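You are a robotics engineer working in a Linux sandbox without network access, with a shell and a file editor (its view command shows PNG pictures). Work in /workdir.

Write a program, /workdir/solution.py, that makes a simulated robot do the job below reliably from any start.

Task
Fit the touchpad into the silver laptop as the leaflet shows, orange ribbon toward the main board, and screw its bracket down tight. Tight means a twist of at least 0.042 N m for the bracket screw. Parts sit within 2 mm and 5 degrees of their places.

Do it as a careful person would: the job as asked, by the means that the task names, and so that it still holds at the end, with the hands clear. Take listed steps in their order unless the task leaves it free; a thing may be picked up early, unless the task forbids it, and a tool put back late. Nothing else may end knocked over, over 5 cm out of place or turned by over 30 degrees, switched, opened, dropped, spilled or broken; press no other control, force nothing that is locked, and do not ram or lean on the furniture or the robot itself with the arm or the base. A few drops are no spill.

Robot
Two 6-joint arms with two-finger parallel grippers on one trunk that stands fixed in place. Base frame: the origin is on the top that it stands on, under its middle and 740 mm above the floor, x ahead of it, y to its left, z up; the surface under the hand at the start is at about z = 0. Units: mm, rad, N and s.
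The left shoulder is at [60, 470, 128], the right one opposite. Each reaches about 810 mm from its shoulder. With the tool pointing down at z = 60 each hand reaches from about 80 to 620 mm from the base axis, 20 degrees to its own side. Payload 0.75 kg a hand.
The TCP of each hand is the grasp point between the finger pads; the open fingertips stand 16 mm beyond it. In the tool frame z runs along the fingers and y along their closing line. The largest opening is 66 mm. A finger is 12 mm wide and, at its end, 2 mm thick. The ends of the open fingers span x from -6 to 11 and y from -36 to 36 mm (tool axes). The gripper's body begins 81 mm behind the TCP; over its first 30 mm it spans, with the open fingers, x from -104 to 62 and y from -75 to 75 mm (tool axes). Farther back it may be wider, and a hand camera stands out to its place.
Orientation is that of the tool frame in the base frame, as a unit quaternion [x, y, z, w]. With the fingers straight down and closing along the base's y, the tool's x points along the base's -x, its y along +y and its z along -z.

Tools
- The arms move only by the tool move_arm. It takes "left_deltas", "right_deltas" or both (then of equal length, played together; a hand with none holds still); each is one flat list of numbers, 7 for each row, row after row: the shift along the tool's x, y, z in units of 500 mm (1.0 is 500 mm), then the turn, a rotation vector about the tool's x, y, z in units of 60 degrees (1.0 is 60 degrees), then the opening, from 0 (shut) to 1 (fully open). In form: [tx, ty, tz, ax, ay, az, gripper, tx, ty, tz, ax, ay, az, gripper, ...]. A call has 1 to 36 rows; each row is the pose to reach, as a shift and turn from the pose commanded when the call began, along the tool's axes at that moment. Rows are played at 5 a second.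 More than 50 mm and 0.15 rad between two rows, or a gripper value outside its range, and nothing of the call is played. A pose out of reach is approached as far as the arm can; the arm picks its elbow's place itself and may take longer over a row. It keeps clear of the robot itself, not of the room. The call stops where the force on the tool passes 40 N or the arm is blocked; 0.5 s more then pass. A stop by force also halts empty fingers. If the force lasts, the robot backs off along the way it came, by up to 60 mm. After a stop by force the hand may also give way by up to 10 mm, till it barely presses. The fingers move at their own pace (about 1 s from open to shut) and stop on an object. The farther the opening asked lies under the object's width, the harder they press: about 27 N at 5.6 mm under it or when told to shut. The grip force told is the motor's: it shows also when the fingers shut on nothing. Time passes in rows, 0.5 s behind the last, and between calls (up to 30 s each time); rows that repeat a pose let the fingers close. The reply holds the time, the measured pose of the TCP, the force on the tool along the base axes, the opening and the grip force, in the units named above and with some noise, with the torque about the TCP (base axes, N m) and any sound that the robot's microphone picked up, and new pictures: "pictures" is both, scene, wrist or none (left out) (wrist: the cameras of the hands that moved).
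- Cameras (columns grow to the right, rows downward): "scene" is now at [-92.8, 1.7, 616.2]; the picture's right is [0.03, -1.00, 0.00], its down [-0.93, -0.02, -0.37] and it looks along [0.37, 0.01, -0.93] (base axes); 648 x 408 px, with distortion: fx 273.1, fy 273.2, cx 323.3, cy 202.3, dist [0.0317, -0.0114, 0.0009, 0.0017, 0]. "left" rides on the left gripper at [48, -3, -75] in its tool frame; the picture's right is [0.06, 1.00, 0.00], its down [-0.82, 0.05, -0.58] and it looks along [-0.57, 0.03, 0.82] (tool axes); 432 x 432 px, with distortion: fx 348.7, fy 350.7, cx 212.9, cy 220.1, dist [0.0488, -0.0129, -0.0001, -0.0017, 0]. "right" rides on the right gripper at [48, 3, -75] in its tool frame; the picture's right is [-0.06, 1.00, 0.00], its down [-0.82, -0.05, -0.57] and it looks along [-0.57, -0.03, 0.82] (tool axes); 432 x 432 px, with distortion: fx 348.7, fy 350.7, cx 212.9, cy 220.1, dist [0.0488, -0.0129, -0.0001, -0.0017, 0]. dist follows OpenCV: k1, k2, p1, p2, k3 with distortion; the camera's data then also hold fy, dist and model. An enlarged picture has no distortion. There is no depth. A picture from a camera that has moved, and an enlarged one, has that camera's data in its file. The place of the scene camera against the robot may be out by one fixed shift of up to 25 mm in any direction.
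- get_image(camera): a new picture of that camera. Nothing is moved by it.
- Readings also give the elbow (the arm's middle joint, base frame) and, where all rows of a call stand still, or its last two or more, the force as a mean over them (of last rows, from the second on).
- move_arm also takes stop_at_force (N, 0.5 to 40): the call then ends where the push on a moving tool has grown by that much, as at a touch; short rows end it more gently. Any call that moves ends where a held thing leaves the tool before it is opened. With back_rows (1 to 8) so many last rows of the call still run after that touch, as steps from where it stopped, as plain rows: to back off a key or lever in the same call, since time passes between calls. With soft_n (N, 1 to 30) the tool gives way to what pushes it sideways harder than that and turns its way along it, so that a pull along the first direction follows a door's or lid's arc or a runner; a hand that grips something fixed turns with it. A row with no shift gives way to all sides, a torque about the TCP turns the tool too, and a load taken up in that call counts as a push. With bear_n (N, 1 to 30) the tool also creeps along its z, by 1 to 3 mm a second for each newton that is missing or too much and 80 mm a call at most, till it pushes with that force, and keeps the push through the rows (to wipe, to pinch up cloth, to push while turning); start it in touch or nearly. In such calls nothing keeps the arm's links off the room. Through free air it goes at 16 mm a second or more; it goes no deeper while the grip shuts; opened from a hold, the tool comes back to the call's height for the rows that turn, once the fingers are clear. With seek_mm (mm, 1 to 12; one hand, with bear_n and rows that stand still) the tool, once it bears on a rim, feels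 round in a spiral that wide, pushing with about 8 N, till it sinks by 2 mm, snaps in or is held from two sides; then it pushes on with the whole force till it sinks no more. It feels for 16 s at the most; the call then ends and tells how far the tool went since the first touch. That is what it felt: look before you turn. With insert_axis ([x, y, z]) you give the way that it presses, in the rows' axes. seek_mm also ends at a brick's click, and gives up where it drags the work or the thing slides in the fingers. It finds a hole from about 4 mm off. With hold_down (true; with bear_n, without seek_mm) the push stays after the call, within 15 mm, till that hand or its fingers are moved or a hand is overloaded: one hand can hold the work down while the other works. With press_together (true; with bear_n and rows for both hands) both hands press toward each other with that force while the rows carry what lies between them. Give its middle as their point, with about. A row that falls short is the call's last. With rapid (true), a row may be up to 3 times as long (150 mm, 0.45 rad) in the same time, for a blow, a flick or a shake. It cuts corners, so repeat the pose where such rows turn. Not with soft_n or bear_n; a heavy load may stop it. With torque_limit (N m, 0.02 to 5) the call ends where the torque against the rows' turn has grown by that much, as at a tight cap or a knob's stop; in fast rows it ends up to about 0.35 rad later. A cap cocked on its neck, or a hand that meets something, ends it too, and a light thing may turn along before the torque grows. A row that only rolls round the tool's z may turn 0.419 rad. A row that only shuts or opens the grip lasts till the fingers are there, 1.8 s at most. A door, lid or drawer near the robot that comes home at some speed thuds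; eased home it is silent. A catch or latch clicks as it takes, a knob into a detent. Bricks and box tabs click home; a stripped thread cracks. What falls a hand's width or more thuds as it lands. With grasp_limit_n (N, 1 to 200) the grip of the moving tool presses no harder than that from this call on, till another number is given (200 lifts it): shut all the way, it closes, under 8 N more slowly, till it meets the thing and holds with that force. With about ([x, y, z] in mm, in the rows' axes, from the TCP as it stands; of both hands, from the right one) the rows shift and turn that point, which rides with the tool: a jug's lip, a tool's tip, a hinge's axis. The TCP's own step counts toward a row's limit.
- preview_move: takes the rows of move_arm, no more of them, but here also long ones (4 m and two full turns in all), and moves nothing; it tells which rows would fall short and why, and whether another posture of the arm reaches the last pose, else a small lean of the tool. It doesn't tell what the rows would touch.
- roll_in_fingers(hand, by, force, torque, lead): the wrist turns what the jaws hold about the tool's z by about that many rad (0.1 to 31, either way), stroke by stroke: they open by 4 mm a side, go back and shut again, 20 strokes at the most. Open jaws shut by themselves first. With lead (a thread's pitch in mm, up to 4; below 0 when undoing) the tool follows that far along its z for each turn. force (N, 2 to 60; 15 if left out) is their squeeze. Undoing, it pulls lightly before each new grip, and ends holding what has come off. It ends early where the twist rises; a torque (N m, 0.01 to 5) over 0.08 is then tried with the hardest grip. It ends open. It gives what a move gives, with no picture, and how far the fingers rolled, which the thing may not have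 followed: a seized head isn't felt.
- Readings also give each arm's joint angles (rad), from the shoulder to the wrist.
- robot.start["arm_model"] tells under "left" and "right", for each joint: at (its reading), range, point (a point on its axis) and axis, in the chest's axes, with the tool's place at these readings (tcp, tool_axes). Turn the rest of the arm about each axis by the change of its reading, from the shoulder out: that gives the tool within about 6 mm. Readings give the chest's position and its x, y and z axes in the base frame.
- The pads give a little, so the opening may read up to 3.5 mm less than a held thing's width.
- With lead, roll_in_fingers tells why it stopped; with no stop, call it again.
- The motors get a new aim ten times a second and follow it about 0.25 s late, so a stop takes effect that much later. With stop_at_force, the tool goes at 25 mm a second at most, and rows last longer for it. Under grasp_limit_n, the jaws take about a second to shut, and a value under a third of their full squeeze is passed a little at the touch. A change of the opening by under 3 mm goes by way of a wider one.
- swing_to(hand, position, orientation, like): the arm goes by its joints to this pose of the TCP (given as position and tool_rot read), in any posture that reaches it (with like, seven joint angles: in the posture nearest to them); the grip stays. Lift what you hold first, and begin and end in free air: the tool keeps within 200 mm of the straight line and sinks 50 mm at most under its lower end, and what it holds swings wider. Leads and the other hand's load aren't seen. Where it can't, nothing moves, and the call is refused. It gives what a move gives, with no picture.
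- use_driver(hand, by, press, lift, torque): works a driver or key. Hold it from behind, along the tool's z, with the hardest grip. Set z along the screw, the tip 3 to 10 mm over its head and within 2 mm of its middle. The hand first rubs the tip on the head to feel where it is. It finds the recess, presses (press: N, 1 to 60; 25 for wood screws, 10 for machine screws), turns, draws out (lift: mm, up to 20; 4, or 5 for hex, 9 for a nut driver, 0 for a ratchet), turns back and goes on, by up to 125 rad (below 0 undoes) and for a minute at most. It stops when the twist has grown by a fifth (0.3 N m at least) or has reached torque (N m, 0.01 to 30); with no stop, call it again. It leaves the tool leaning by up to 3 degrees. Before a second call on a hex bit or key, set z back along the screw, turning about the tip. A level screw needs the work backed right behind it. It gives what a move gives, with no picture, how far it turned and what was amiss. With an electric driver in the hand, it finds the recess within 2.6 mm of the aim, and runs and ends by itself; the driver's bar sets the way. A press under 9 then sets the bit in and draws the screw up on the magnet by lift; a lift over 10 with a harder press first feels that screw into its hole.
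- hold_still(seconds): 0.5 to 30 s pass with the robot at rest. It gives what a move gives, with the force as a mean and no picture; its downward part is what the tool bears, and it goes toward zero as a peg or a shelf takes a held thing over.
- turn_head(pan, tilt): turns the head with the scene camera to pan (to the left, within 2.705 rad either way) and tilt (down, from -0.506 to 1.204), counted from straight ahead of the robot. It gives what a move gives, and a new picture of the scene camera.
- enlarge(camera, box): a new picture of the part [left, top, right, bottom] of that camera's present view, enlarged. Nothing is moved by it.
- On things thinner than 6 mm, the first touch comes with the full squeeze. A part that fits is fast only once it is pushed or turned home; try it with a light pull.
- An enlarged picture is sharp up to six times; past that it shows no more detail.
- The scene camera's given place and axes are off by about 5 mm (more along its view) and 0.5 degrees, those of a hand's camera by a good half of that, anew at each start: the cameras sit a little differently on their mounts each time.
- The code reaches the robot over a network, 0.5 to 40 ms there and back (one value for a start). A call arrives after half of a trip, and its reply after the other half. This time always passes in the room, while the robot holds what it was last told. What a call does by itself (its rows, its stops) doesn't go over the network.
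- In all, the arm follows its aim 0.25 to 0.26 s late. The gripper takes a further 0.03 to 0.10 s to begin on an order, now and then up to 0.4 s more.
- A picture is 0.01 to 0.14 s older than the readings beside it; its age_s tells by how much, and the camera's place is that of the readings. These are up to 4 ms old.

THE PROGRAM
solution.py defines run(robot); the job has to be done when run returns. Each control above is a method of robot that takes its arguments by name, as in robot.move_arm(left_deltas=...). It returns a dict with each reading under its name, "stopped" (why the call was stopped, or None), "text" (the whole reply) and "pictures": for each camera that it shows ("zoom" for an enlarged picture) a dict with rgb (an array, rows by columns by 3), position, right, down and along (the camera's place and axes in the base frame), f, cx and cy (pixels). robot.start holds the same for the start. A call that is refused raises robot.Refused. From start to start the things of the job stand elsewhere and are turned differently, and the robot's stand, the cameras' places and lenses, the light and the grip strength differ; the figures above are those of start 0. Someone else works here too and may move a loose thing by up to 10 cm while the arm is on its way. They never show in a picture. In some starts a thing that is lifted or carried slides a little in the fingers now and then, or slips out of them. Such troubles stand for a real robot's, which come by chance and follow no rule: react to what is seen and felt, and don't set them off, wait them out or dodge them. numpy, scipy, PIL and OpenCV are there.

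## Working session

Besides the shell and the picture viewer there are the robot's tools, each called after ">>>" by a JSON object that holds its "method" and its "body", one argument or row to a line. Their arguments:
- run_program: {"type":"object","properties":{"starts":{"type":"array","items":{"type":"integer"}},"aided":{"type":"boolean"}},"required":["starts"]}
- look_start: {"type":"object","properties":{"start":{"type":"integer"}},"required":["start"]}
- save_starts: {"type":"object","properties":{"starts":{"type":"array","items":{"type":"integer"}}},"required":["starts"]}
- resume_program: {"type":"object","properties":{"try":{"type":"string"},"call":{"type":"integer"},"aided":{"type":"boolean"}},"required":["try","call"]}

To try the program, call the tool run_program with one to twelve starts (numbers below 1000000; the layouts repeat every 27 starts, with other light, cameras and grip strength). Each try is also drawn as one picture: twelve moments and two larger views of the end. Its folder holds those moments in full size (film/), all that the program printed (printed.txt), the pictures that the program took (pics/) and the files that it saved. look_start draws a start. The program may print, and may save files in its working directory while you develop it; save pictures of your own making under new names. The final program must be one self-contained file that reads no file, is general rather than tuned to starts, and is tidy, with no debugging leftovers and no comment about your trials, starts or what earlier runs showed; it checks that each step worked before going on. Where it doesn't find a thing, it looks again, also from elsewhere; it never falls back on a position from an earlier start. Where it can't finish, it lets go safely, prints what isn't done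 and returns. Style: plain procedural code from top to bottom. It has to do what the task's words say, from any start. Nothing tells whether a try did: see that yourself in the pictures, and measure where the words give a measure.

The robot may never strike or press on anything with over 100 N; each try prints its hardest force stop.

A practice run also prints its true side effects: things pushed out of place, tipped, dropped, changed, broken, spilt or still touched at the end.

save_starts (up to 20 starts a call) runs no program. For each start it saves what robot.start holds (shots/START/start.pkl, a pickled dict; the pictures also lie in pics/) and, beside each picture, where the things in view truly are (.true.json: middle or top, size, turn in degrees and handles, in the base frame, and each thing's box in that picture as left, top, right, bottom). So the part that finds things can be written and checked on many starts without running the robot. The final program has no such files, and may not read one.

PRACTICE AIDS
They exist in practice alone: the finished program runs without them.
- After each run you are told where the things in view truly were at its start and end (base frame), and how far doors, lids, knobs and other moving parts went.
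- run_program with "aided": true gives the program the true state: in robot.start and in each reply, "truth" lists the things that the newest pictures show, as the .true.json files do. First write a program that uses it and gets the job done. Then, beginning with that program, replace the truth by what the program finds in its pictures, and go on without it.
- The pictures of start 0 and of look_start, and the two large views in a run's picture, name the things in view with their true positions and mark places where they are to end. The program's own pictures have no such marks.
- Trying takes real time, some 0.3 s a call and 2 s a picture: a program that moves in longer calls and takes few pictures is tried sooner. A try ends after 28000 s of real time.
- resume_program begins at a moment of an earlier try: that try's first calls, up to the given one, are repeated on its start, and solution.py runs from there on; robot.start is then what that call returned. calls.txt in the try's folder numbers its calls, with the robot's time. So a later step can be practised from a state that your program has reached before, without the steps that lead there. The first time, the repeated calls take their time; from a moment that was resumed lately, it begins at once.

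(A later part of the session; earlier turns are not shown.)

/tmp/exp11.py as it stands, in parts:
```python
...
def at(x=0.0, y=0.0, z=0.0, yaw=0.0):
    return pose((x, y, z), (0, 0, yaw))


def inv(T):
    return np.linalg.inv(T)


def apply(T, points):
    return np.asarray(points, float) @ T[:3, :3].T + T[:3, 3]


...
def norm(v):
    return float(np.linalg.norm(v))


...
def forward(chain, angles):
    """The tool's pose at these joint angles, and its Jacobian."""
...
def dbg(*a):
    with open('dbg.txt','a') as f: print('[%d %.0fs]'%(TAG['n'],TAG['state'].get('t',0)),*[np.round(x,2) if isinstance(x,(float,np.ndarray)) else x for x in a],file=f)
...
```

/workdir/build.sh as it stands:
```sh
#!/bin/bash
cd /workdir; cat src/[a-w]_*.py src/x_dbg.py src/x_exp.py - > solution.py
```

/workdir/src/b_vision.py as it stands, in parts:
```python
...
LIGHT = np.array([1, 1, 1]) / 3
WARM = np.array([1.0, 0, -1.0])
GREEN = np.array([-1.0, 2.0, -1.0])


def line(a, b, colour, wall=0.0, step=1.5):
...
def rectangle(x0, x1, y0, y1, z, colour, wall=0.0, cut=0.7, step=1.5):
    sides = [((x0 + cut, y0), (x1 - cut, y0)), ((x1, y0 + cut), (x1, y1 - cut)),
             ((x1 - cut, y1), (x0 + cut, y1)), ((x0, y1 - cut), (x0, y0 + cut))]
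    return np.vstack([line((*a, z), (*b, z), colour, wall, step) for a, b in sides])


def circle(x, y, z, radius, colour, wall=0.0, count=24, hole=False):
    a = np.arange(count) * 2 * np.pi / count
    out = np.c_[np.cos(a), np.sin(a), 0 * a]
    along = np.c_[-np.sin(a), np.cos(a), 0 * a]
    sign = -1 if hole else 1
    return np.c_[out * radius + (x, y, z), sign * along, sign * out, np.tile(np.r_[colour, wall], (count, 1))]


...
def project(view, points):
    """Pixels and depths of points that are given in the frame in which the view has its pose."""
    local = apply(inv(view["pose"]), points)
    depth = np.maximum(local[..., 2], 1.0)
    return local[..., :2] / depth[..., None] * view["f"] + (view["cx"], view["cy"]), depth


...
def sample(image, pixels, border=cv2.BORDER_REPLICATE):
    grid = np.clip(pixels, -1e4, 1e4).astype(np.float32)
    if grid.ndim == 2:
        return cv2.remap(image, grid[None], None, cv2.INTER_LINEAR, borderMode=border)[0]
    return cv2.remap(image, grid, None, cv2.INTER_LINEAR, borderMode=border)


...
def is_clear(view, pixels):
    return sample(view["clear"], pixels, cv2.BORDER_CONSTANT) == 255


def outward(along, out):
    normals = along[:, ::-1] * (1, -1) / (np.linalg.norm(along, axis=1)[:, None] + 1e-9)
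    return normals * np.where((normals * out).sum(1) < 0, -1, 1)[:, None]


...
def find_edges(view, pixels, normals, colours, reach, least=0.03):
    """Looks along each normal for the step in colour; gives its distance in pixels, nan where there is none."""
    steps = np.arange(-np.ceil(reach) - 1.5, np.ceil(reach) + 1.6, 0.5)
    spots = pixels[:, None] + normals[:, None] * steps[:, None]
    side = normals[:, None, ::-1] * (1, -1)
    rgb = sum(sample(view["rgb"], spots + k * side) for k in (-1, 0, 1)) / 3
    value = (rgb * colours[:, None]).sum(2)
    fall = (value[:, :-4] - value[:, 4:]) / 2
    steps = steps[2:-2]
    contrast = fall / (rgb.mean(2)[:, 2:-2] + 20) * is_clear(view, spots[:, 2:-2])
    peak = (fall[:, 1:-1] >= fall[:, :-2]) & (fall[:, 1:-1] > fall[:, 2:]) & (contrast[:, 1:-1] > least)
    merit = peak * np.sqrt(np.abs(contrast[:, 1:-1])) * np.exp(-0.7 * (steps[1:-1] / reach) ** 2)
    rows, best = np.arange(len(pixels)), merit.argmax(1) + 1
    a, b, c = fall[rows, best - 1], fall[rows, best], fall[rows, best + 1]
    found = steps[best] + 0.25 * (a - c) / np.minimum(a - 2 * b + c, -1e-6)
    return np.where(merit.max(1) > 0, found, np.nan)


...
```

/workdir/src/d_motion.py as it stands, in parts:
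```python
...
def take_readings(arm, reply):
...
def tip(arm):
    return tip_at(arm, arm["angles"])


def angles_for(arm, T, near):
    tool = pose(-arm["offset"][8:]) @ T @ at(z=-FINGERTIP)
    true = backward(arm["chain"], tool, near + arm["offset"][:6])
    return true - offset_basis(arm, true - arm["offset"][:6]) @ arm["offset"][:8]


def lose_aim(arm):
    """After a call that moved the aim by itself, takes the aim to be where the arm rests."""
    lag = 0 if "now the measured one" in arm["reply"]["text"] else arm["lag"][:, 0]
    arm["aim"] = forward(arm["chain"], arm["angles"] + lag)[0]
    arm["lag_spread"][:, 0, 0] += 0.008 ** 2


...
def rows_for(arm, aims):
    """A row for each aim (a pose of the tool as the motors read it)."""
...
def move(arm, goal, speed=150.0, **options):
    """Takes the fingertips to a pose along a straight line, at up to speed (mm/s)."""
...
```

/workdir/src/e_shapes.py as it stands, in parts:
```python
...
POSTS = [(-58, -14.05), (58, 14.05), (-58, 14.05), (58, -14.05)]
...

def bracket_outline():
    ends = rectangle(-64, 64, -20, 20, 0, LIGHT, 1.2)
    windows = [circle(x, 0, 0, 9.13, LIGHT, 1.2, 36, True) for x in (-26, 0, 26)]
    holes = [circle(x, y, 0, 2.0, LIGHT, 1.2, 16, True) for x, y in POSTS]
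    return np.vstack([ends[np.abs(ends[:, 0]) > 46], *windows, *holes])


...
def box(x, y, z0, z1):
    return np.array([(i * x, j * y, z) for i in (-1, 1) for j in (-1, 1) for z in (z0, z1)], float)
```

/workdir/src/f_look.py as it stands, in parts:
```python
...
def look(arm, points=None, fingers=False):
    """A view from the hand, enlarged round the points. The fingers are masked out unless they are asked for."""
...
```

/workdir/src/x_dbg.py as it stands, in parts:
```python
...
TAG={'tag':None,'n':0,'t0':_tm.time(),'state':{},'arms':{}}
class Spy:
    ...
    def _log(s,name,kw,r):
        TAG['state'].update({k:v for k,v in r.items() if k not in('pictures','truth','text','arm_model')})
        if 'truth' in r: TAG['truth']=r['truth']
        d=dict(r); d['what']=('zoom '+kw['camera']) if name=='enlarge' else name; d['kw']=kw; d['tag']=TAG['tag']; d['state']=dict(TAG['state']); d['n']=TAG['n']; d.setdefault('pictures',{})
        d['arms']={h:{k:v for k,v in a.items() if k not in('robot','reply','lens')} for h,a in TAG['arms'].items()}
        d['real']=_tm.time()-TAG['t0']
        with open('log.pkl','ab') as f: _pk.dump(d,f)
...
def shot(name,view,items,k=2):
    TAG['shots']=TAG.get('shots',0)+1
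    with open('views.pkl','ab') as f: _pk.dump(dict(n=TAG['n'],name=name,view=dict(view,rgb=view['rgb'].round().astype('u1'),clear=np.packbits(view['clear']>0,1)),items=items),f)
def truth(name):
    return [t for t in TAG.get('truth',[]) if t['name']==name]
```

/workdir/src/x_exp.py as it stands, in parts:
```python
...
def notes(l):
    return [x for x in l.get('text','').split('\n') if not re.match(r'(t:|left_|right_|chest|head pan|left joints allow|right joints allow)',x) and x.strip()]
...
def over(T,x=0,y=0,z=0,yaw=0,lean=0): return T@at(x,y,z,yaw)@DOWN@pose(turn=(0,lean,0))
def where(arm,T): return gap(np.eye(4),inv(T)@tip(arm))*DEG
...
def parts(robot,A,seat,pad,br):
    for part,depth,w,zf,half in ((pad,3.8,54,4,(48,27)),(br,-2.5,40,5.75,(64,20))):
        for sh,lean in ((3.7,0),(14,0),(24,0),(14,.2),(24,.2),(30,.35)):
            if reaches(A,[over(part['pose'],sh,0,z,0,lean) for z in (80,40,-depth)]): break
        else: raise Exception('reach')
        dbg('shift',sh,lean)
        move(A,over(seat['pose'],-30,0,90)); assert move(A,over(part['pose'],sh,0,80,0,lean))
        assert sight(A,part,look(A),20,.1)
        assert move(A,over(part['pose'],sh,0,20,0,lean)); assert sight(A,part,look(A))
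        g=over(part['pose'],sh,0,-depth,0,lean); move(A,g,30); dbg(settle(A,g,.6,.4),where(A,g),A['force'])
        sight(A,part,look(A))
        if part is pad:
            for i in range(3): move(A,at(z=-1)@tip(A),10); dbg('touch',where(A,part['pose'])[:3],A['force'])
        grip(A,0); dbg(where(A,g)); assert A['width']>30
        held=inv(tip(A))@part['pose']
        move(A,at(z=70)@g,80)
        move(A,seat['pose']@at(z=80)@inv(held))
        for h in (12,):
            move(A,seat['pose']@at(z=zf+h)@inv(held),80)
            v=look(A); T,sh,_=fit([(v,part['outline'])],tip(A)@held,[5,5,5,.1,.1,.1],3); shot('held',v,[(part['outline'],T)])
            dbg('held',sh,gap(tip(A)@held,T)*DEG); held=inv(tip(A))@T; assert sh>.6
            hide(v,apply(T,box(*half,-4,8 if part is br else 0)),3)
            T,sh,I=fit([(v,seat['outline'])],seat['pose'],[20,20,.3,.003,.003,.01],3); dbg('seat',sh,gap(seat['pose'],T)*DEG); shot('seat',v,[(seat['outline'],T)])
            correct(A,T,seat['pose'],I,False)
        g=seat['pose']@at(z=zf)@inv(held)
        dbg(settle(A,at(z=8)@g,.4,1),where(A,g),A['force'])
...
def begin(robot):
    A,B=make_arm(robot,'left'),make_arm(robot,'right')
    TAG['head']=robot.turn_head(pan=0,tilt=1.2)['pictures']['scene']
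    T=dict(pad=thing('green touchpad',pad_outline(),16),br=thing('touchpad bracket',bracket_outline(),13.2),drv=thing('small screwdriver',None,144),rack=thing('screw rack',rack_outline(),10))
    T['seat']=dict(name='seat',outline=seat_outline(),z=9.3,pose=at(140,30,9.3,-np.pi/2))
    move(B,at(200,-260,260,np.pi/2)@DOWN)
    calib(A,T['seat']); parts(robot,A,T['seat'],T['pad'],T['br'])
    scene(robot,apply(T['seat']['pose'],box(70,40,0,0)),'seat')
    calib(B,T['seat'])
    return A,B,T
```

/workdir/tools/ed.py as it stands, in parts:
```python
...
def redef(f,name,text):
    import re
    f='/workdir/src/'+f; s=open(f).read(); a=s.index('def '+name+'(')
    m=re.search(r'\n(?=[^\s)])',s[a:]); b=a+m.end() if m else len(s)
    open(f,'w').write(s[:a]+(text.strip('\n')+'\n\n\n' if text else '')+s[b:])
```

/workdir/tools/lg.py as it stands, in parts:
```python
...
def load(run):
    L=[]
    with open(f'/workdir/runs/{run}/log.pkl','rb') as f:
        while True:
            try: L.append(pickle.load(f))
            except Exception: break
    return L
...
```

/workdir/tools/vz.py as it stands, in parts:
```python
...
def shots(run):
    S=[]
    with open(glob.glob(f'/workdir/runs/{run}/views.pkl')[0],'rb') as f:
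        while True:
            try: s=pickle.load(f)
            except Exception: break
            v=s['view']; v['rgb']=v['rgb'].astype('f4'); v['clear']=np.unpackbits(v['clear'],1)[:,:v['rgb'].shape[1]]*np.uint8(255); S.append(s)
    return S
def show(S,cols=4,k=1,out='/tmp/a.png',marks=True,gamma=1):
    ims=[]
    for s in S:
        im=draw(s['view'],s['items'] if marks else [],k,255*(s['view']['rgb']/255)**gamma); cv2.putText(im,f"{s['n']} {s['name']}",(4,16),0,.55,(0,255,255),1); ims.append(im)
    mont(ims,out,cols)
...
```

View /tmp/a.png

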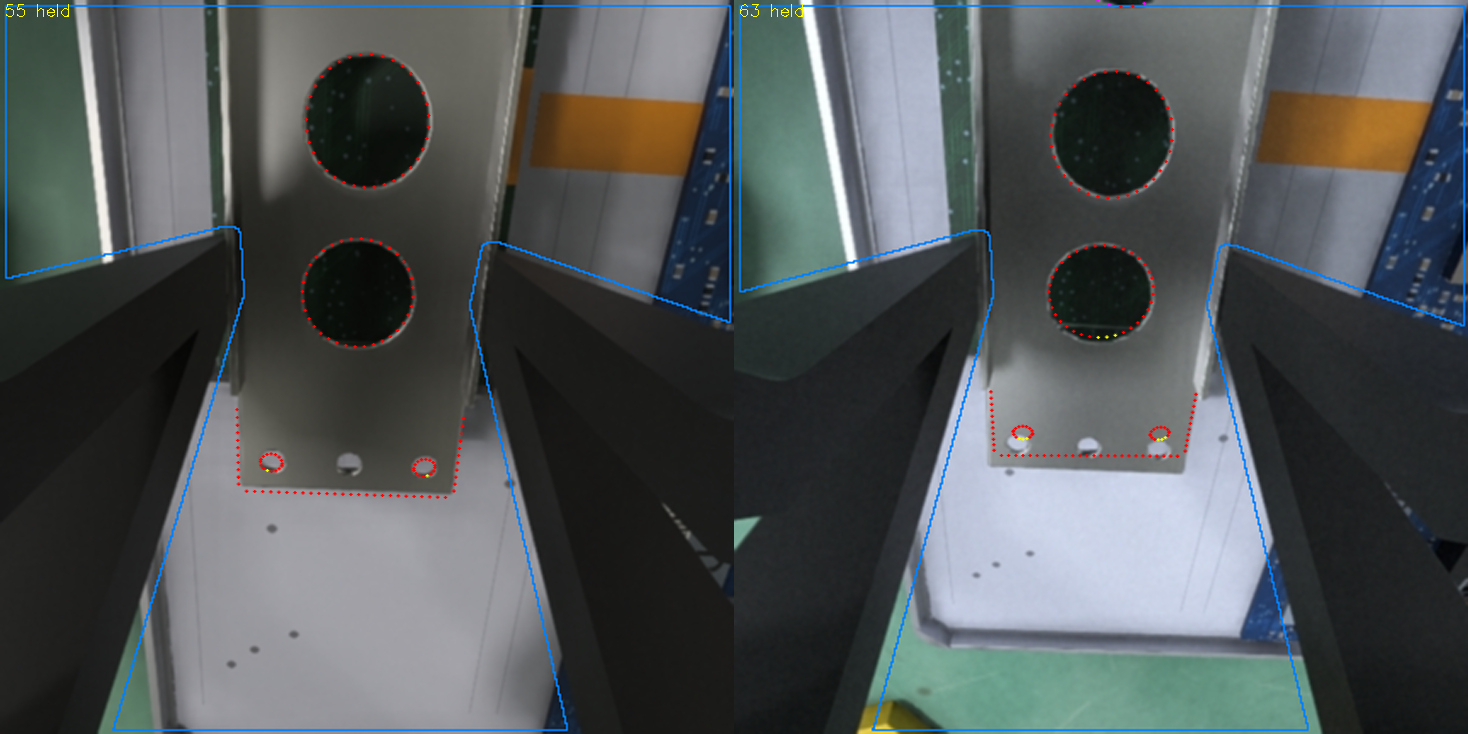

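```bash
cd /workdir; python3 - <<'E'
from tools.ed import *
sub('b_vision.py','''GREEN = np.array([-1.0, 2.0, -1.0])
''','''GREEN = np.array([-1.0, 2.0, -1.0])
ANY = np.zeros(3)
''','''    value = (rgb * colours[:, None]).sum(2)
    fall = (value[:, :-4] - value[:, 4:]) / 2
''','''    fall = (rgb[:, :-4] - rgb[:, 4:]) / 2
    fall = np.where(colours.any(1)[:, None], (fall * colours[:, None]).sum(2), np.sqrt((fall ** 2).mean(2)))
''')
redef('b_vision.py','search','''
def doubled(x, y):
    """Directions at twice their angle, so that opposite ones agree."""
    return np.stack([x * x - y * y, 2 * x * y], -1)


def search(view, outline, T, radius, yaws, cell=1.0):
    """The pose in the plane of T, within radius and at one of the yaws, where the outline matches best; its score."""
    size = int(np.hypot(*outline[:, :2].T).max() / cell * 1.15) + 3
    half = size + int(radius / cell)
    x, y = np.meshgrid(*[np.arange(-half, half + 1) * cell] * 2)
    pixels, depth = project(view, apply(T, np.dstack([x, y, 0 * x])))
    soft = cv2.GaussianBlur(view["rgb"], (0, 0), max(0.3, 0.4 * cell * view["f"] / max(depth[half, half], 50)))
    flat = cv2.GaussianBlur(np.log(sample(soft, pixels) + 20), (0, 0), 1.5)
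    clear = cv2.erode(is_clear(view, pixels).astype(np.uint8), np.ones((3, 3), np.uint8))
    dy, dx = np.gradient(flat, axis=(0, 1))
    fields = []
    for colour in np.unique(outline[:, 9:12], axis=0):
        slope = np.dstack([dx @ colour, dy @ colour]) if colour.any() else doubled(dx, dy).mean(2)
        slope *= (clear / (np.linalg.norm(slope, axis=2) + (0.04 if colour.any() else 0.04 ** 2)))[..., None]
        fields.append((colour.any(), (outline[:, 9:12] == colour).all(1), slope.astype(np.float32)))
    eye = apply(inv(T), view["pose"][:3, 3])
    best = (-np.inf, T)
    for yaw in yaws:
        rays = apply(at(yaw=yaw), [outline[:, :3] + 0.05 * way for way in (0, outline[:, 3:6], outline[:, 6:9])]) - eye
        points, along, out = (eye - rays * eye[2] / rays[..., 2:])[..., :2]
        out = outward(along - points, out - points)
        cells = np.clip((points / cell).round().astype(int) + size, 0, 2 * size)
        score = 0
        for signed, chosen, slope in fields:
            stamp = np.zeros((2 * size + 1, 2 * size + 1, 2), np.float32)
            np.add.at(stamp, (cells[chosen, 1], cells[chosen, 0]), (-out if signed else doubled(*out.T))[chosen])
            score = score + cv2.matchTemplate(slope, stamp, cv2.TM_CCORR) / len(outline)
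        _, top, _, (column, row) = cv2.minMaxLoc(score)
        if top > best[0]:
            best = (top, T @ at((column + size - half) * cell, (row + size - half) * cell, 0, yaw))
    return best[1], best[0]
''')
redef('e_shapes.py','bracket_outline','''
def bracket_outline(colour):
    ends = rectangle(-64, 64, -20, 20, 0, colour, 1.2)
    windows = [circle(x, 0, 0, 9.13, colour, 1.2, 36, True) for x in (-26, 0, 26)]
    holes = [circle(x, y, 0, 2.0, colour, 1.2, 16, True) for x, y in POSTS]
    return np.vstack([ends[np.abs(ends[:, 0]) > 46], *windows, *holes])
''')
sub('x_exp.py','(pad,3.8,','(pad,4.3,',"""        if part is pad:
            for i in range(3): move(A,at(z=-1)@tip(A),10); dbg('touch',where(A,part['pose'])[:3],A['force'])
""","","bracket_outline()","bracket_outline(LIGHT)","""        move(A,at(z=70)@g,80)
""","""        move(A,at(z=70)@g,80)
        if part is br: part['outline']=bracket_outline(ANY)
""","(br,-2.5,","(br,0,")
E
./build.sh < /tmp/run.py; cat > d.sh <<'E'
#!/bin/bash
# d.sh RUN FROMCALL
awk -v n=${2:-0} '{x=substr($1,2)+0} x>=n' /workdir/runs/$1/dbg.txt | grep -v '   after' | sed "s/'name': 'bracket screw', //g; s/'size': [^]]*], //g; s/'centre': //g; s/\.0\b//g; s/'foot_top_z': //g; s/'yaw': //g; s/'tilt': //g; s/  */ /g" | cut -c1-${3:-330}
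E
chmod +x d.sh
```

```text
(no output)
```

>>> {"method": "run_program", "body": {
  "starts": [0,3],
  "aided": true
}}

```text
start 0: the program ran to its end; ended at 266 s after 200 calls; force stops 0; side effects: none; picture: runs/015_start0/film.png
truly, at the start (base frame, mm): green touchpad middle [277.0, 342.0, 14.0], turned -103.0 degrees; touchpad bracket middle [190.0, 367.0, 16.0], turned -108.0 degrees; leaflet middle [497.0, 49.0, 133.0], turned -97.0 degrees; small screwdriver middle [325.0, -286.0, 76.0], turned -85.0 degrees; silver laptop middle [208.0, 30.0, 10.0], turned -90.0 degrees; screwdriver stand middle [324.0, -285.0, 23.0], turned -85.0 degrees; parts board middle [234.0, 354.0, 6.0], turned -106.0 degrees; duct tape middle [530.0, -390.0, 24.0], turned -90.0 degrees; screw rack middle [14.0, -237.0, 7.0], turned -77.0 degrees; mug middle [520.0, 430.0, 48.0], turned 60.0 degrees
truly, at the end (base frame, mm): green touchpad middle [139.0, 29.0, 11.0], turned -90.0 degrees; touchpad bracket middle [139.0, 30.0, 18.0], turned -90.0 degrees; bracket screw middle [10.0, -221.0, 14.0], turned -77.0 degrees; bracket screw middle [17.0, -252.0, 14.0], turned -77.0 degrees; silver laptop middle [208.0, 30.0, 10.0], turned -90.0 degrees; screw rack middle [14.0, -236.0, 7.0], turned -77.0 degrees; screwdriver stand middle [324.0, -285.0, 23.0], turned -85.0 degrees; parts board middle [234.0, 354.0, 6.0], turned -106.0 degrees; leaflet middle [497.0, 49.0, 133.0], turned -97.0 degrees; blue drive carton middle [250.0, -560.0, 9.0], turned -95.0 degrees

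start 3: the program crashed; ended at 39 s after 28 calls; force stops 0; side effects: none; picture: runs/015_start3/film.png
truly, at the start (base frame, mm): green touchpad middle [266.0, 362.0, 14.0], turned -85.0 degrees; touchpad bracket middle [176.0, 359.0, 16.0], turned -90.0 degrees; small screwdriver middle [326.0, -292.0, 76.0], turned -93.0 degrees; screwdriver stand middle [326.0, -292.0, 23.0], turned -93.0 degrees; leaflet middle [496.0, -5.0, 133.0], turned -94.0 degrees; duct tape middle [530.0, -390.0, 24.0], turned -90.0 degrees; silver laptop middle [208.0, 30.0, 10.0], turned -90.0 degrees; blue drive carton middle [250.0, -560.0, 9.0], turned -95.0 degrees; screw rack middle [87.0, -260.0, 7.0], turned -62.0 degrees; parts board middle [221.0, 361.0, 6.0], turned -88.0 degrees; mug middle [520.0, 430.0, 48.0], turned 60.0 degrees; green memory carton middle [110.0, -570.0, 9.0], turned -86.0 degrees
truly, at the end (base frame, mm): green touchpad middle [139.0, 30.0, 11.0], turned -90.0 degrees; touchpad bracket middle [176.0, 359.0, 16.0], turned -90.0 degrees; bracket screw middle [65.0, -217.0, 14.0], turned -62.0 degrees; bracket screw middle [80.0, -246.0, 14.0], turned -62.0 degrees; bracket screw middle [95.0, -274.0, 14.0], turned -62.0 degrees; silver laptop middle [208.0, 30.0, 10.0], turned -90.0 degrees; small screwdriver middle [326.0, -292.0, 76.0], turned -93.0 degrees; screw rack middle [87.0, -260.0, 7.0], turned -62.0 degrees; screwdriver stand middle [326.0, -292.0, 23.0], turned -93.0 degrees; parts board middle [221.0, 361.0, 6.0], turned -88.0 degrees; leaflet middle [496.0, -5.0, 133.0], turned -94.0 degrees; blue drive carton middle [250.0, -560.0, 9.0], turned -95.0 degrees; green memory carton middle [110.0, -570.0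, 9.0], turned -86.0 degrees; duct tape middle [530.0, -390.0, 24.0], turned -90.0 degrees
Traceback (most recent call last):
  File "solution.py", line 710, in run
    A,B,T=begin(robot); seat,rack=T['seat'],T['rack']
          ~~~~~^^^^^^^
  File "solution.py", line 704, in begin
    calib(A,T['seat']); parts(robot,A,T['seat'],T['pad'],T['br'])
                        ~~~~~^^^^^^^^^^^^^^^^^^^^^^^^^^^^^^^^^^^^
  File "solution.py", line 681, in parts
    dbg('held',sh,gap(tip(A)@held,T)*DEG); held=inv(tip(A))@T; assert sh>.6
                                                                      ^^^^^
AssertionError
```

```bash
cd /workdir; ./d.sh 015_start0 30; echo; ./d.sh 015_start3 30
```

```text
[30 40s] held 0.93 [-1.1 0.37 -0.04 0.04 -0.02 0.27]
[30 40s] seat 1 [ 0.08 0.09 -0. 0. 0. -0.07]
[31 41s] True [-0.18 0.07 -8.87 -0.13 -0.11 -0.32] [-0.5 -1.5 2.3]
[32 42s] lower 3 [ 0.65 0.5 -2.76 -0.05 -0.04 -0.36] [ 0.1 -0.9 3. ] []
[33 44s] lower 0 [-0.21 0.09 -1.27 -0. 0.04 -0.03] [-1.1 6.1 5.5] []
[34 44s] lower -1 [-0.27 0. -1.26 -0.02 -0.02 0.02] [-0.8 2.8 9.9] []
[36 47s] grip 62 61.9 0.1 [] [ 0.2 3.9 -0.8]
[39 50s] seat 1 [-0.14 -0.02 -0.11 -0.06 -0.02 0.04]
[39 50s] placed 0.99 [ 0.19 0.04 4.25 0.19 0.04 -0.1 ]
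[44 50s] shift 24 0.2
[47 54s] sight touchpad bracket 0.43 0.98 [ 2.4 0.17 0.04 0.68 -0.96 -0.06]
[49 56s] sight touchpad bracket 0.45 0.91 [-0.21 -0.58 0.11 0.37 -0.52 -0.1 ]
[50 58s] True [-0.21 0.17 0.35 0.07 -0.14 0.16] [-0.7 -0.3 4.2]
[51 58s] sight touchpad bracket 0.44 0.91 [ 0.14 -0.21 0.46 0.48 -0.54 -0.05]
[52 59s] grip 0 39.3 26.9 [] [-1.2 -0.3 6.5]
[52 59s] [ 0.47 -0.11 0.89 0.03 0.05 -0.07]
[56 66s] held 0.89 [ 0.02 0.41 -0.03 -0.22 0.24 -0.1 ]
[56 66s] seat 0.89 [-0.22 -0.46 0.22 -0.02 -0.06 0.12]
[62 71s] True [ 1.61 0.21 -7.1 0.08 0.08 0.12] [-0.2 -2.6 -0.6]
[63 72s] lower 3 [ 0.79 -0.22 -1.21 0.05 0.19 0.17] [ 1.4 -2.5 2.7] []
[64 73s] lower 0 [ 0.69 -0.22 -0.32 0.05 0.18 0.17] [-0.5 0.2 4.9] []
[65 74s] lower -1 [ 0.56 -0.22 -0.13 0.04 0.11 0.17] [ 1.2 -4.6 10.2] []
[67 76s] grip 48 48.3 0.2 [] [ 0.2 -3.1 2.1]
[70 79s] seat 1 [ 0.22 0.25 -0.05 -0.03 0. 0.12]
[70 79s] placed 0.9 [ 0.09 -0.26 5.18 0.02 -0.25 -0.05]
[76 88s] sight seat 0.52 0.94 [ 3.63 -2.57 -3.75 -1.89 -1.66 4.88]
[78 90s] fingers 0.75 0.95 [-2.81 1.1 0.39 0.05 0.08 -0.22]
[79 90s] sight seat 0.61 0.95 [ 2.69 -4.75 0.84 0.52 0.05 -0.48]
[81 91s] sight seat 0.67 0.87 [-0.59 0.75 -0.42 -0.17 0.03 0.07]
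[87 97s] sight screw rack 0.61 1 [-1.53 0.7 -1.35 -0.28 -0.02 0.33]
[89 99s] head 0.82 [0.21 0.91 0.01] [{[3, -190, 14], -77, 0, [10, 18]}]
[91 100s] head 0.81 [0.23 0.33 0.01] [{[3, -190, 14], -77, 0, [10, 18]}]
[96 105s] True [ 0.02 -0.13 0. 0.26 0.1 -0.09]
[97 105s] head 0.89 [ 0.14 -0.14 -0. ] [{[3, -190, 14], -77, 0, [10, 18]}]
[102 108s] True [-0.05 -0.13 -0.09 0.21 -0.12 -0.01]
[103 109s] grip 0 5.9 27.2 [] [ 0.5 -4.1 0.3]
[103 109s] [-0.71 0.07 0.76 -0.23 0.1 -0.09]
[106 111s] 5.9 [] [{[4, -191, 27], -77, 0, [23, 31]}]
[110 117s] held [ 0.42 0. -4.06] [{[153, -29, 27], -90, 1, [23, 31]}]
[125 129s] True [-0.16 0.21 -1.25 0.09 0. 0.11]
[127 130s] 0 [ 0.02 -0.22 0.55 0.09 -0.02 0.01] [-0.6 1.2 3.9] [{[153, -28, 19], -89, 2, [14, 23]}]
[129 131s] -1.5 [-0.16 -0.19 1.96 0.01 0.03 0.06] [-1.4 -3. 3.3] [{[153, -28, 17], -89, 0, [13, 21]}]
[131 132s] -3 [-0.16 -0.19 1.96 0.01 0.03 0.06] [-0.1 0.2 7.1] [{[153, -28, 17], -89, 0, [13, 21]}]
[134 166s] roll ['fingers rolled: 3.56', 'strokes: 5', 'stopped: the arm has no room for the strokes'] [ 0.19 -0.43 3.2 0.18 1.66 160.13] [ 2.4 10.2 0.1] 6.1
[136 166s] [{[153, -28, 17], 89, 0, [13, 21]}]
[137 199s] roll ['fingers rolled: 0.035', 'strokes: 3', 'stopped: the arm has no room for the strokes'] [ 0.27 0.1 3.33 -0.56 -2.69 -168.94] [-0.6 -1.2 -0.4] 6.3
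[139 199s] [{[153, -28, 17], 92, 0, [13, 21]}]
[141 201s] [{[153, -28, 17], 92, 0, [13, 21]}]
```

```bash
cd /workdir; python3 - <<'E'
from tools.vz import *
S=[s for s in shots('015_start0') if s['n']>81]
show(S,5,.85,gamma=.7)
for l in load('015_start3')[20:]:
    if 'left_position' in l: print(l['n'],l['left_position'],l['left_gripper_width'],l['left_gripper_force'],notes(l),[t['centre'] for t in l['truth'] if 'green t' in t['name']])
for l in load('015_start0')[132:143]:
    if 'left_position' in l: print(l['n'],l['right_position'],l['right_joint angles'],l['right_gripper_width'],l['right_gripper_force'],notes(l))
E
tail -n 3 runs/015_start0/calls.txt | cut -c1-200; sed -n 130,150p runs/015_start0/calls.txt | cut -c1-200
```

```text
20 [267.8, 357.8, 27.4] 65.9 0.0 [] [[266.0, 362.0, 14.0]]
21 [267.6, 358.3, 27.8] 65.9 0.0 [] [[266.0, 362.0, 14.0]]
22 [267.2, 358.1, 27.4] 65.9 0.0 [] [[266.0, 362.0, 14.0]]
24 [266.8, 358.1, 26.2] 53.0 23.3 [] [[265.0, 362.0, 14.0]]
25 [267.4, 360.0, 98.0] 53.0 22.9 [] [[266.0, 363.0, 86.0]]
26 [144.4, 24.9, 96.4] 53.0 23.3 [] [[143.0, 31.0, 86.0]]
27 [141.8, 25.5, 39.7] 0.0 8.0 ['stopped in row 6 (left hand): the held thing left the tool; the commanded pose is now the measured one'] [[139.0, 30.0, 11.0]]
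134 [156.9, -32.0, 27.7] [1.358, 0.473, 0.0, 1.587, -0.01, 1.114, 2.494] 6.1 12.0 ['fingers rolled: 3.56', 'strokes: 5', 'stopped: the arm has no room for the strokes']
137 [156.5, -32.2, 27.5] [1.353, 0.473, 0.0, 1.587, 0.003, 1.114, 3.023] 6.3 11.8 ['fingers rolled: 0.035', 'strokes: 3', 'stopped: the arm has no room for the strokes']
140 [159.0, -32.5, 54.0] [1.347, 0.44, 0.0, 1.545, 0.003, 1.196, 3.023] 5.5 0.0 []
142 [160.8, -33.4, 54.9] [1.339, 0.436, 0.0, 1.548, 0.01, 1.194, 3.023] 5.5 0.1 ['right hand out of reach, approached as far as the arm can: row 3 (row 3: joint 6 at its end (1 is at the shoulder); short by 2.0 mm and 0.052 rad)']
198 265.1 s move_arm
199 266.4 s move_arm
200 266.4 s enlarge
130 131.0 s enlarge
131 132.0 s move_arm
132 132.0 s enlarge
133 132.0 s enlarge
134 166.2 s roll_in_fingers
135 166.3 s enlarge
136 166.3 s enlarge
137 199.4 s roll_in_fingers
138 199.4 s enlarge
139 199.5 s enlarge
140 201.2 s move_arm
141 201.2 s enlarge
142 202.4 s move_arm
143 203.5 s move_arm
144 204.7 s move_arm
145 205.8 s move_arm
146 207.0 s move_arm
147 208.1 s move_arm
148 209.3 s move_arm
149 210.4 s move_arm
150 211.6 s move_arm
```

View /tmp/a.png

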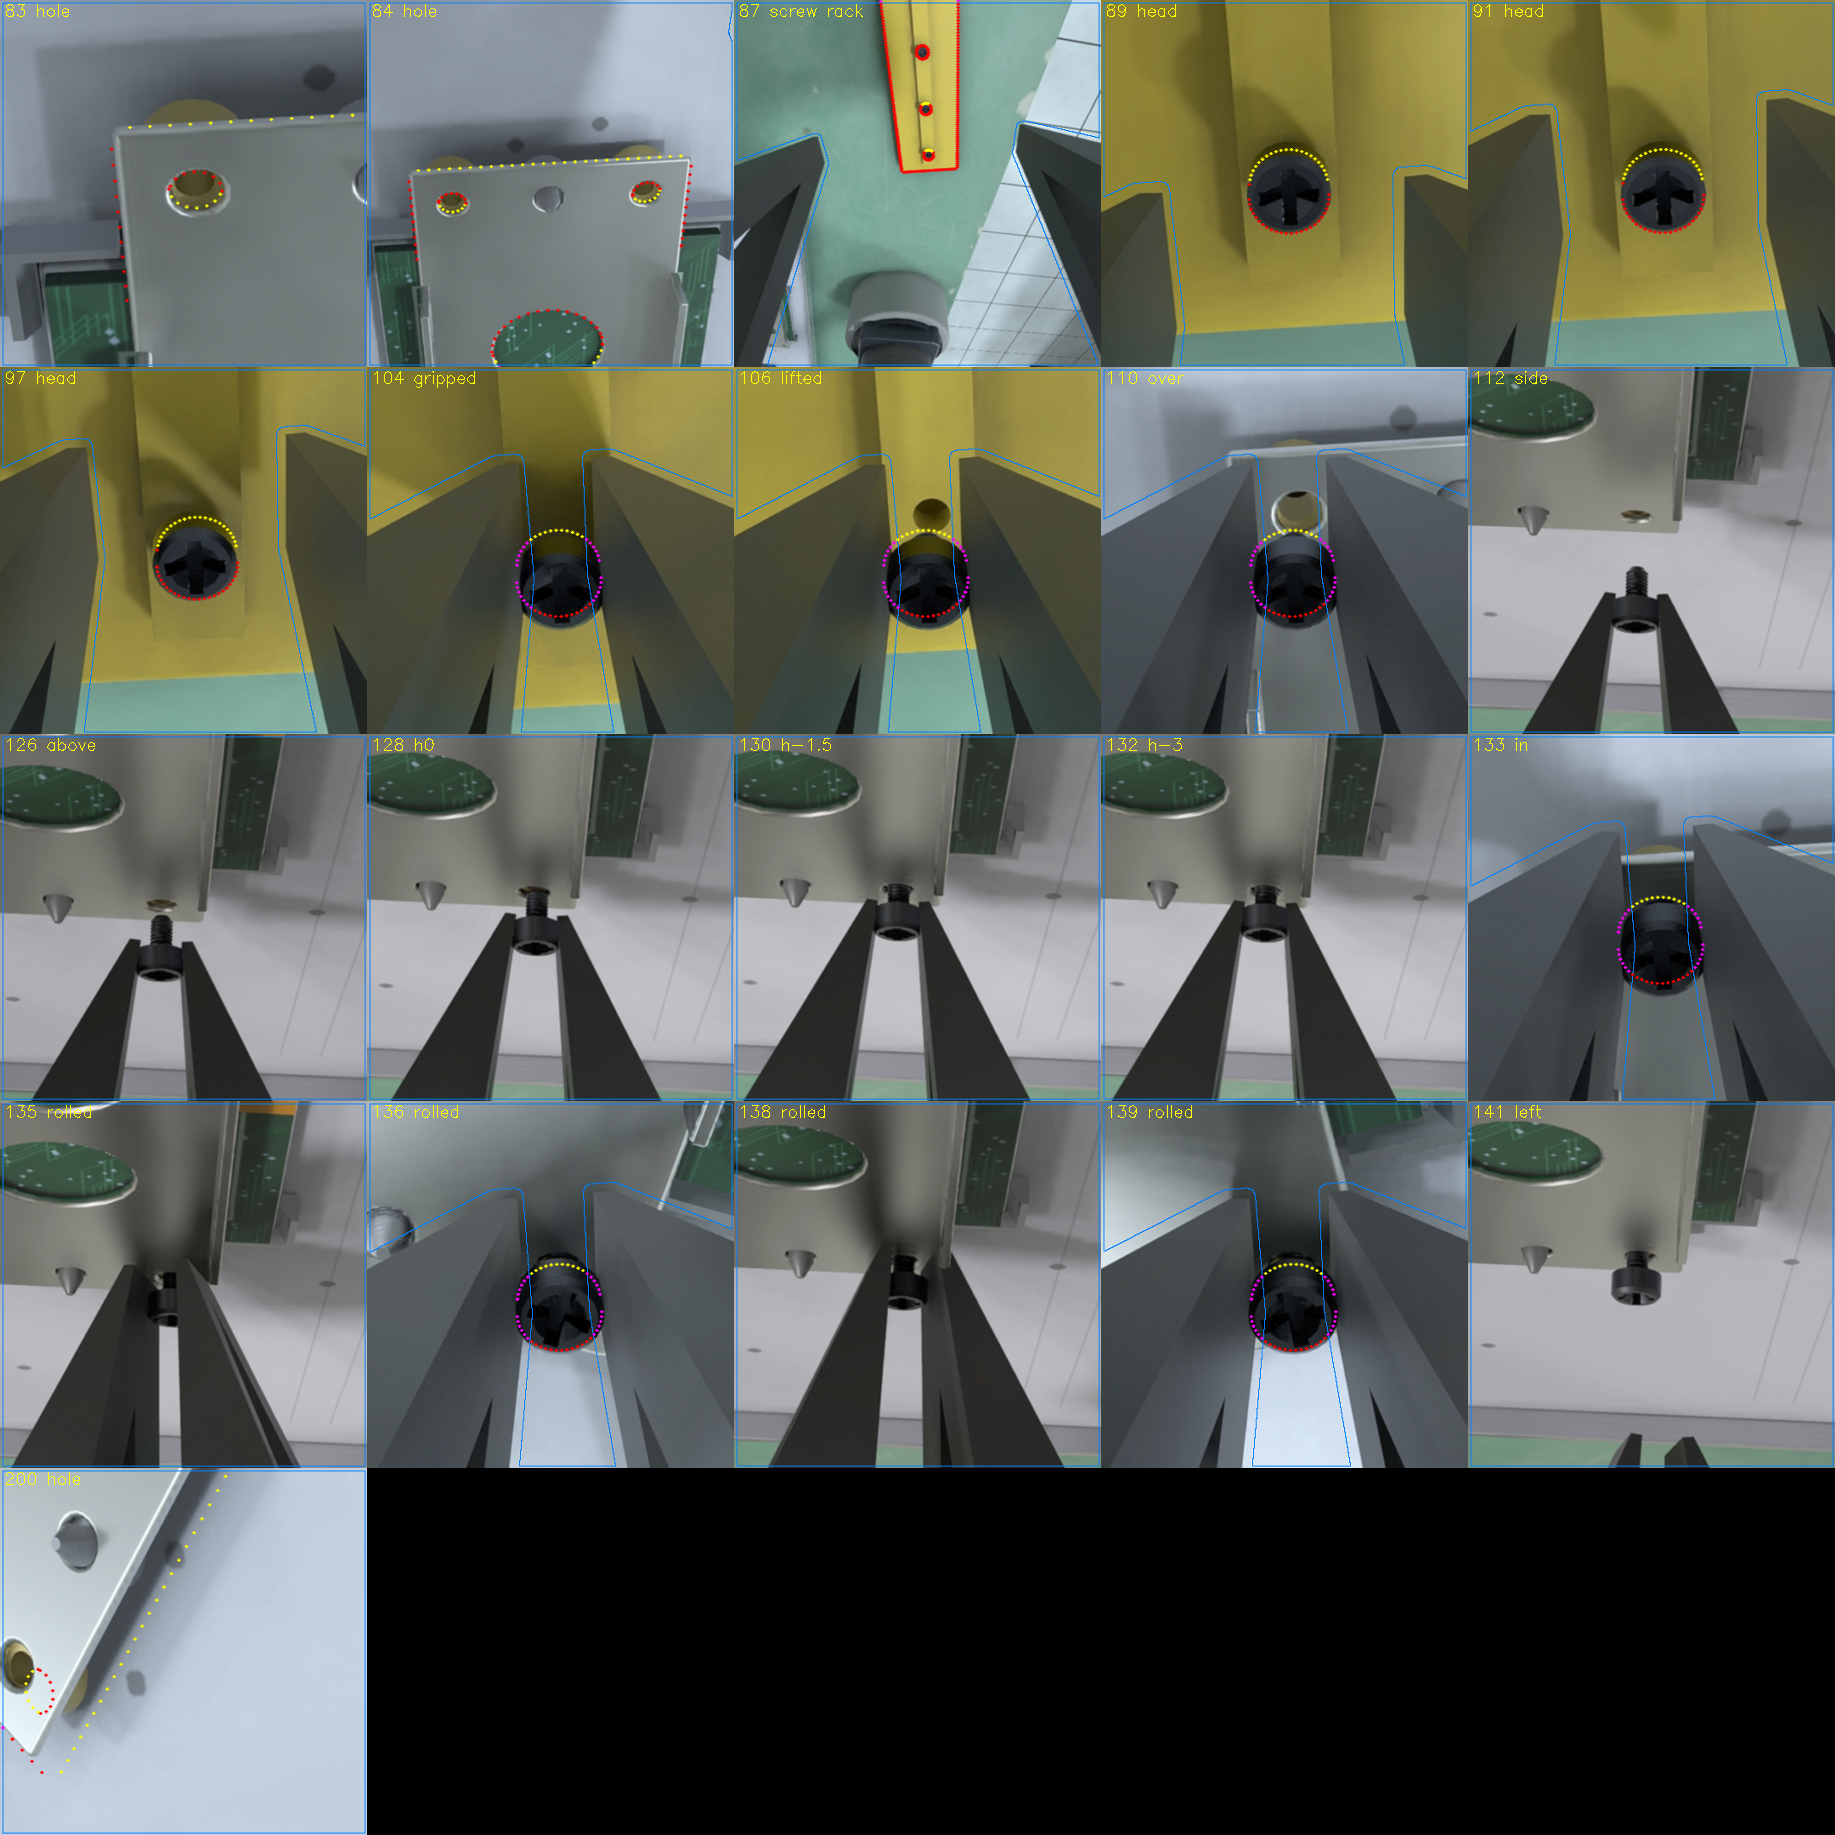

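```bash
cd /workdir; cat > tools/resume.py <<'E'
import sys,base64,zlib
sys.path.insert(0,'/workdir')
from tools.lg import *
L=load(sys.argv[1]); n=int(sys.argv[2])
arms=L[min(n+1,len(L)-1)]['arms']
lens={c:dict(p,rgb=np.zeros(p['rgb'].shape,'u1')) for c,p in L[0]['pictures'].items()}
head=[l for l in L[:n+1] if l['what']=='turn_head'][-1]['pictures']['scene']; lens['scene']=dict(head,rgb=lens['scene']['rgb'])
blob=base64.b64encode(zlib.compress(pickle.dumps((arms,lens,L[n]['state'],L[min(n+1,len(L)-1)].get('things'))))).decode()
print(f'''
def resume(robot):
    import base64,zlib
    arms,lens,state,things=_pk.loads(zlib.decompress(base64.b64decode("{blob}")))
    for h,a in arms.items(): a.update(robot=robot,lens=lens[h],reply=dict(state,text='')); TAG['arms'][h]=a
    TAG['head']=lens['scene']; TAG['n']={n}; TAG['things']=things
    return arms['left'],arms['right'],things
''')
E
python3 - <<'E'
from tools.ed import *
sub('x_dbg.py',"        d['real']=","        if TAG.get('things'): d['things']={k:{a:b for a,b in t.items() if a!='outline'} for k,t in TAG['things'].items()}\n        d['real']=")
sub('x_exp.py',"    move(B,at(200,-260","    TAG['things']=T\n    move(B,at(200,-260")
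E
(python3 tools/resume.py 015_start0 133; cat <<'E'
def play(B,rows,**o):
    flat=[]
    for z,a,w in rows: flat+=[0,0,z/500,0,0,a/(np.pi/3),w/66]
    r=B['robot'].move_arm(right_deltas=[float(v) for v in flat],**o); take_readings(B,r); B['aim']=B['aim']@at(z=z,yaw=a); B['opening']=w
    if r['stopped'] or 'out of reach' in r['text']: lose_aim(B)
    return r
def run(robot):
    robot=Spy(robot); A,B,_=resume(robot)
    seat=at(140,30,9.3,-np.pi/2); hole=seat@at(*POSTS[1],5.2)
    for p in POSTS:
        for sgn in (1,-1):
            aims=[forward(B['chain'],angles_for(B,over(seat,*p,8,np.pi),B['angles'])+np.r_[0,0,0,0,0,a])[0] for a in sgn*np.arange(0,3,.2)]
            dbg(p,sgn,robot.preview_move(**rows_for(B,aims))['text'])
    side=lambda n:shot(n,look(A,apply(hole,box(12,12,0,12))),[])
    def rep(n): 
        r=B['reply']; dbg(n,where(B,hole)[:3],B['angles'][5],B['force'],r['right_moment'][2],B['width'],r['right_gripper_force'],notes(r),[(t['yaw'],t['centre'][2]) for t in truth('bracket screw') if t['centre'][1]>-100])
    play(B,[(-2,0,14),(-2,0,14)]+[(-2,-.4*k,14) for k in (1,2,3)]); rep('back'); side('0')
    for i in range(22):
        F=8 if i<17 else 8+4*(i-16)
        play(B,[(0,0,0)]+[(0,.4*k,0) for k in range(1,7)],grasp_limit_n=F); rep('turn%d'%F)
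        play(B,[(0,0,14),(0,0,14)]+[(0,-.4*k,14) for k in range(1,4)]); side(str(i+1))
        play(B,[(0,-.4*k,14) for k in range(1,4)]); rep('   back')
E
) | ./build.sh
```

```text
(no output)
```

>>> {"method": "resume_program", "body": {
  "try": "015_start0",
  "call": 133,
  "aided": true
}}

```text
start 0: the program ran to its end; ended at 252 s after 98 calls; force stops 0; side effects: tp bracket is still touched; picture: runs/016_start0/film.png
truly, at the start (base frame, mm): green touchpad middle [277.0, 342.0, 14.0], turned -103.0 degrees; touchpad bracket middle [190.0, 367.0, 16.0], turned -108.0 degrees; leaflet middle [497.0, 49.0, 133.0], turned -97.0 degrees; small screwdriver middle [325.0, -286.0, 76.0], turned -85.0 degrees; silver laptop middle [208.0, 30.0, 10.0], turned -90.0 degrees; screwdriver stand middle [324.0, -285.0, 23.0], turned -85.0 degrees; parts board middle [234.0, 354.0, 6.0], turned -106.0 degrees; duct tape middle [530.0, -390.0, 24.0], turned -90.0 degrees; screw rack middle [14.0, -237.0, 7.0], turned -77.0 degrees; mug middle [520.0, 430.0, 48.0], turned 60.0 degrees
truly, at the end (base frame, mm): green touchpad middle [138.0, 28.0, 11.0], turned -90.0 degrees; touchpad bracket middle [138.0, 28.0, 18.0], turned -90.0 degrees; bracket screw middle [152.0, -30.0, 14.0], turned -175.0 degrees; silver laptop middle [207.0, 28.0, 10.0], turned -90.0 degrees; screw rack middle [14.0, -236.0, 7.0], turned -77.0 degrees; parts board middle [234.0, 354.0, 6.0], turned -106.0 degrees; small screwdriver middle [325.0, -286.0, 76.0], turned -85.0 degrees; leaflet middle [497.0, 49.0, 133.0], turned -97.0 degrees
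```

```bash
cd /workdir; R=$(ls runs | tail -1); echo $R; ./d.sh $R 0 220
```

```text
016_start0
[134 132s] (-58, -14.05) 1 every row is in reach
[135 132s] (-58, -14.05) -1 every row is in reach
[136 132s] (58, 14.05) 1 every row is in reach
[137 132s] (58, 14.05) -1 every row is in reach
[138 132s] (-58, 14.05) 1 every row is in reach
[139 132s] (-58, 14.05) -1 every row is in reach
[140 132s] (58, -14.05) 1 every row is in reach
[141 132s] (58, -14.05) -1 every row is in reach
[142 134s] back [1.09 0.47 0.75] -1.47 [-0.3 0.2 1.5] -0.04 13.9 0 [] [(-89, 17)]
[144 136s] turn8 [ 0.13 -0.2 0.48] 0.91 [-0.7 0. 0.6] 0.02 6.3 8.8 [] [(140, 17)]
[147 139s] back [1.94 3.68 0.62] -1.47 [ 2. -0.7 1.5] 0 14.2 0.5 [] [(140, 17)]
[148 142s] turn8 [ 1.31 -2.1 0.54] 0.83 [ 0.2 -1.3 3. ] 0.99 5.9 7.9 [] [(37, 17)]
[151 145s] back [0.67 0.25 0.36] -0.38 [0.4 2.2 1.7] -0.06 14.1 0 [] [(33, 17)]
[152 147s] turn8 [-0.86 -0.47 0.5 ] 2 [-0.1 4.5 -0.3] -0.02 6.3 9.3 [] [(-95, 17)]
[155 150s] back [1.07 1.45 0.45] -0.39 [0.8 1.7 1.9] -0.05 14.2 0.1 [] [(-95, 17)]
[156 153s] turn8 [-0.25 -0.58 0.49] 2 [ 1. -0.1 -0.5] 0 6.1 15.3 [] [(128, 16)]
[159 156s] back [0.68 0.54 0.36] -0.38 [-0.8 -1.4 2.2] -0.04 14.1 0.2 [] [(128, 16)]
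[160 158s] turn8 [-0.16 -0.49 0.49] 2 [1.1 2. 3.4] 0.01 6.3 9 [] [(2, 16)]
[163 162s] back [0.24 0.92 0.57] -0.38 [ 0.5 -0.9 1.2] 0.01 14.1 0.1 [] [(2, 16)]
[164 164s] turn8 [ 0.84 -0.11 0.65] 1.99 [0.2 0.7 3.6] 0.06 6.3 9.4 [] [(-133, 16)]
[167 167s] back [-0.68 0.27 0.7 ] -0.38 [-0.3 2.3 2.4] -0.02 14.2 0 [] [(-133, 16)]
[168 170s] turn8 [1.33 0.25 0.46] 1.99 [0.4 2.7 3.4] 0.05 6.3 9 [] [(95, 16)]
[171 172s] back [0.57 1.14 0.37] -0.38 [1. 1. 1.2] -0.04 14.2 0 [] [(95, 16)]
[172 175s] turn8 [ 0.69 -0.23 0.37] 2 [-0.1 0.7 4.3] 0 6.3 8.7 [] [(-39, 16)]
[175 178s] back [1.09 1.31 0.45] -0.39 [-2. -4.2 -0.1] 0.05 14.2 0 [] [(-39, 16)]
[176 180s] turn8 [ 0.72 -0.14 0.47] 2 [-1. 1.2 5. ] 0 6.3 8.9 [] [(-174, 15)]
[179 183s] back [0.34 0.5 0.3 ] -0.39 [-1.2 -3.4 0.5] -0.05 14.2 0 [] [(-175, 15)]
[180 185s] turn8 [ 0.76 -0.42 0.38] 2 [0.9 1.2 2.9] 0.02 6.3 9.2 [] [(51, 15)]
[183 188s] back [0.73 0.52 0.48] -0.38 [-0.2 0.1 1. ] -0.05 14.2 0 [] [(51, 15)]
[184 191s] turn8 [ 0.92 -0.21 0.47] 2 [0.1 2.1 3.4] 0.02 6.3 9.4 [] [(-84, 15)]
[187 194s] back [0.95 1.26 0.47] -0.38 [0.6 2. 1.7] -0.03 14.2 0 [] [(-84, 15)]
[188 196s] turn8 [ 0.93 -0.01 0.47] 2 [1.2 1.9 4.5] 0.02 6.3 9 [] [(143, 15)]
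[191 199s] back [-0.32 -0.57 0.57] -0.38 [-1. -2.8 1. ] -0.01 14.2 0.3 [] [(143, 15)]
[192 201s] turn8 [ 1.15 -0. 0.27] 2 [0.7 6.4 5.1] -0.01 6.3 8.2 [] [(9, 15)]
[195 204s] back [1.51 0.51 0.44] -0.39 [-0.2 0.4 0.9] 0.05 14.2 0 [] [(8, 15)]
[196 207s] turn8 [ 0.77 -0.52 0.37] 2 [-0.3 1.2 -0.5] -0.02 6.3 8.6 [] [(-125, 15)]
[199 210s] back [1.25 0.41 0.44] -0.38 [2. 1.9 2.3] -0.01 14.2 0.1 [] [(-125, 15)]
[200 212s] turn8 [ 1.16 -0.1 0.44] 2 [ 0.6 -0.3 2.5] 0 6.3 9 [] [(100, 14)]
[203 215s] back [1.45 0.9 0.34] -0.39 [-0.6 -2.6 1.9] 0.04 14.2 0.2 [] [(100, 14)]
[204 218s] turn8 [ 0.99 -0.39 0.36] 2 [0.4 0.3 1.3] 0 6.3 8.8 [] [(-33, 14)]
[207 220s] back [1.38 0.63 0.26] -0.38 [-1.6 -3. 0.4] 0.01 14.2 0 [] [(-34, 14)]
[208 223s] turn8 [ 0.76 -0.81 0.28] 1.99 [-0.3 -1.7 2.9] 0.04 6.3 9 [] [(-100, 14)]
[211 226s] back [1.04 1.04 0.37] -0.38 [-0.8 -4.2 2.3] 0.02 14.2 0.1 [] [(-100, 14)]
[212 228s] turn12 [ 0.79 -0.64 0.58] 1.99 [ 0.2 -0.9 0.1] 0.09 6.1 15.2 [] [(-118, 14)]
[215 231s] back [0.34 0.33 0.39] -0.39 [-0.2 -0.2 2. ] -0.02 14.1 0 [] [(-118, 14)]
[216 233s] turn16 [ 0.67 -0.91 0.46] 2 [0.5 1.7 1.6] -0.01 6.1 15.3 [] [(-128, 14)]
[219 236s] back [1.25 1.32 0.35] -0.38 [-0.5 -4.5 0.1] 0.03 14.1 0 [] [(-128, 14)]
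[220 238s] turn20 [ 1.1 -0.7 0.36] 2 [0.2 2.2 2.6] 0.02 6.1 16.7 [] [(-137, 14)]
[223 241s] back [0.97 1. 0.38] -0.38 [1.3 1.9 2.7] -0.02 13.9 0.1 [] [(-137, 14)]
[224 244s] turn24 [ 1.32 -0.61 0.35] 2 [0.8 1.7 3.1] 0.03 5.7 25 [] [(-164, 14)]
[227 247s] back [1.69 0.91 0.44] -0.38 [ 1.5 -3. 0.4] -0.03 13.7 0.2 [] [(-164, 14)]
[228 249s] turn28 [ 1.49 -0.32 0.54] 1.99 [-0.6 -1.5 2.1] 0.06 5.9 26.8 [] [(-175, 14)]
[231 252s] back [0.8 0.59 0.46] -0.38 [0.9 2.7 2.3] -0.03 13.9 0.1 [] [(-175, 14)]
```

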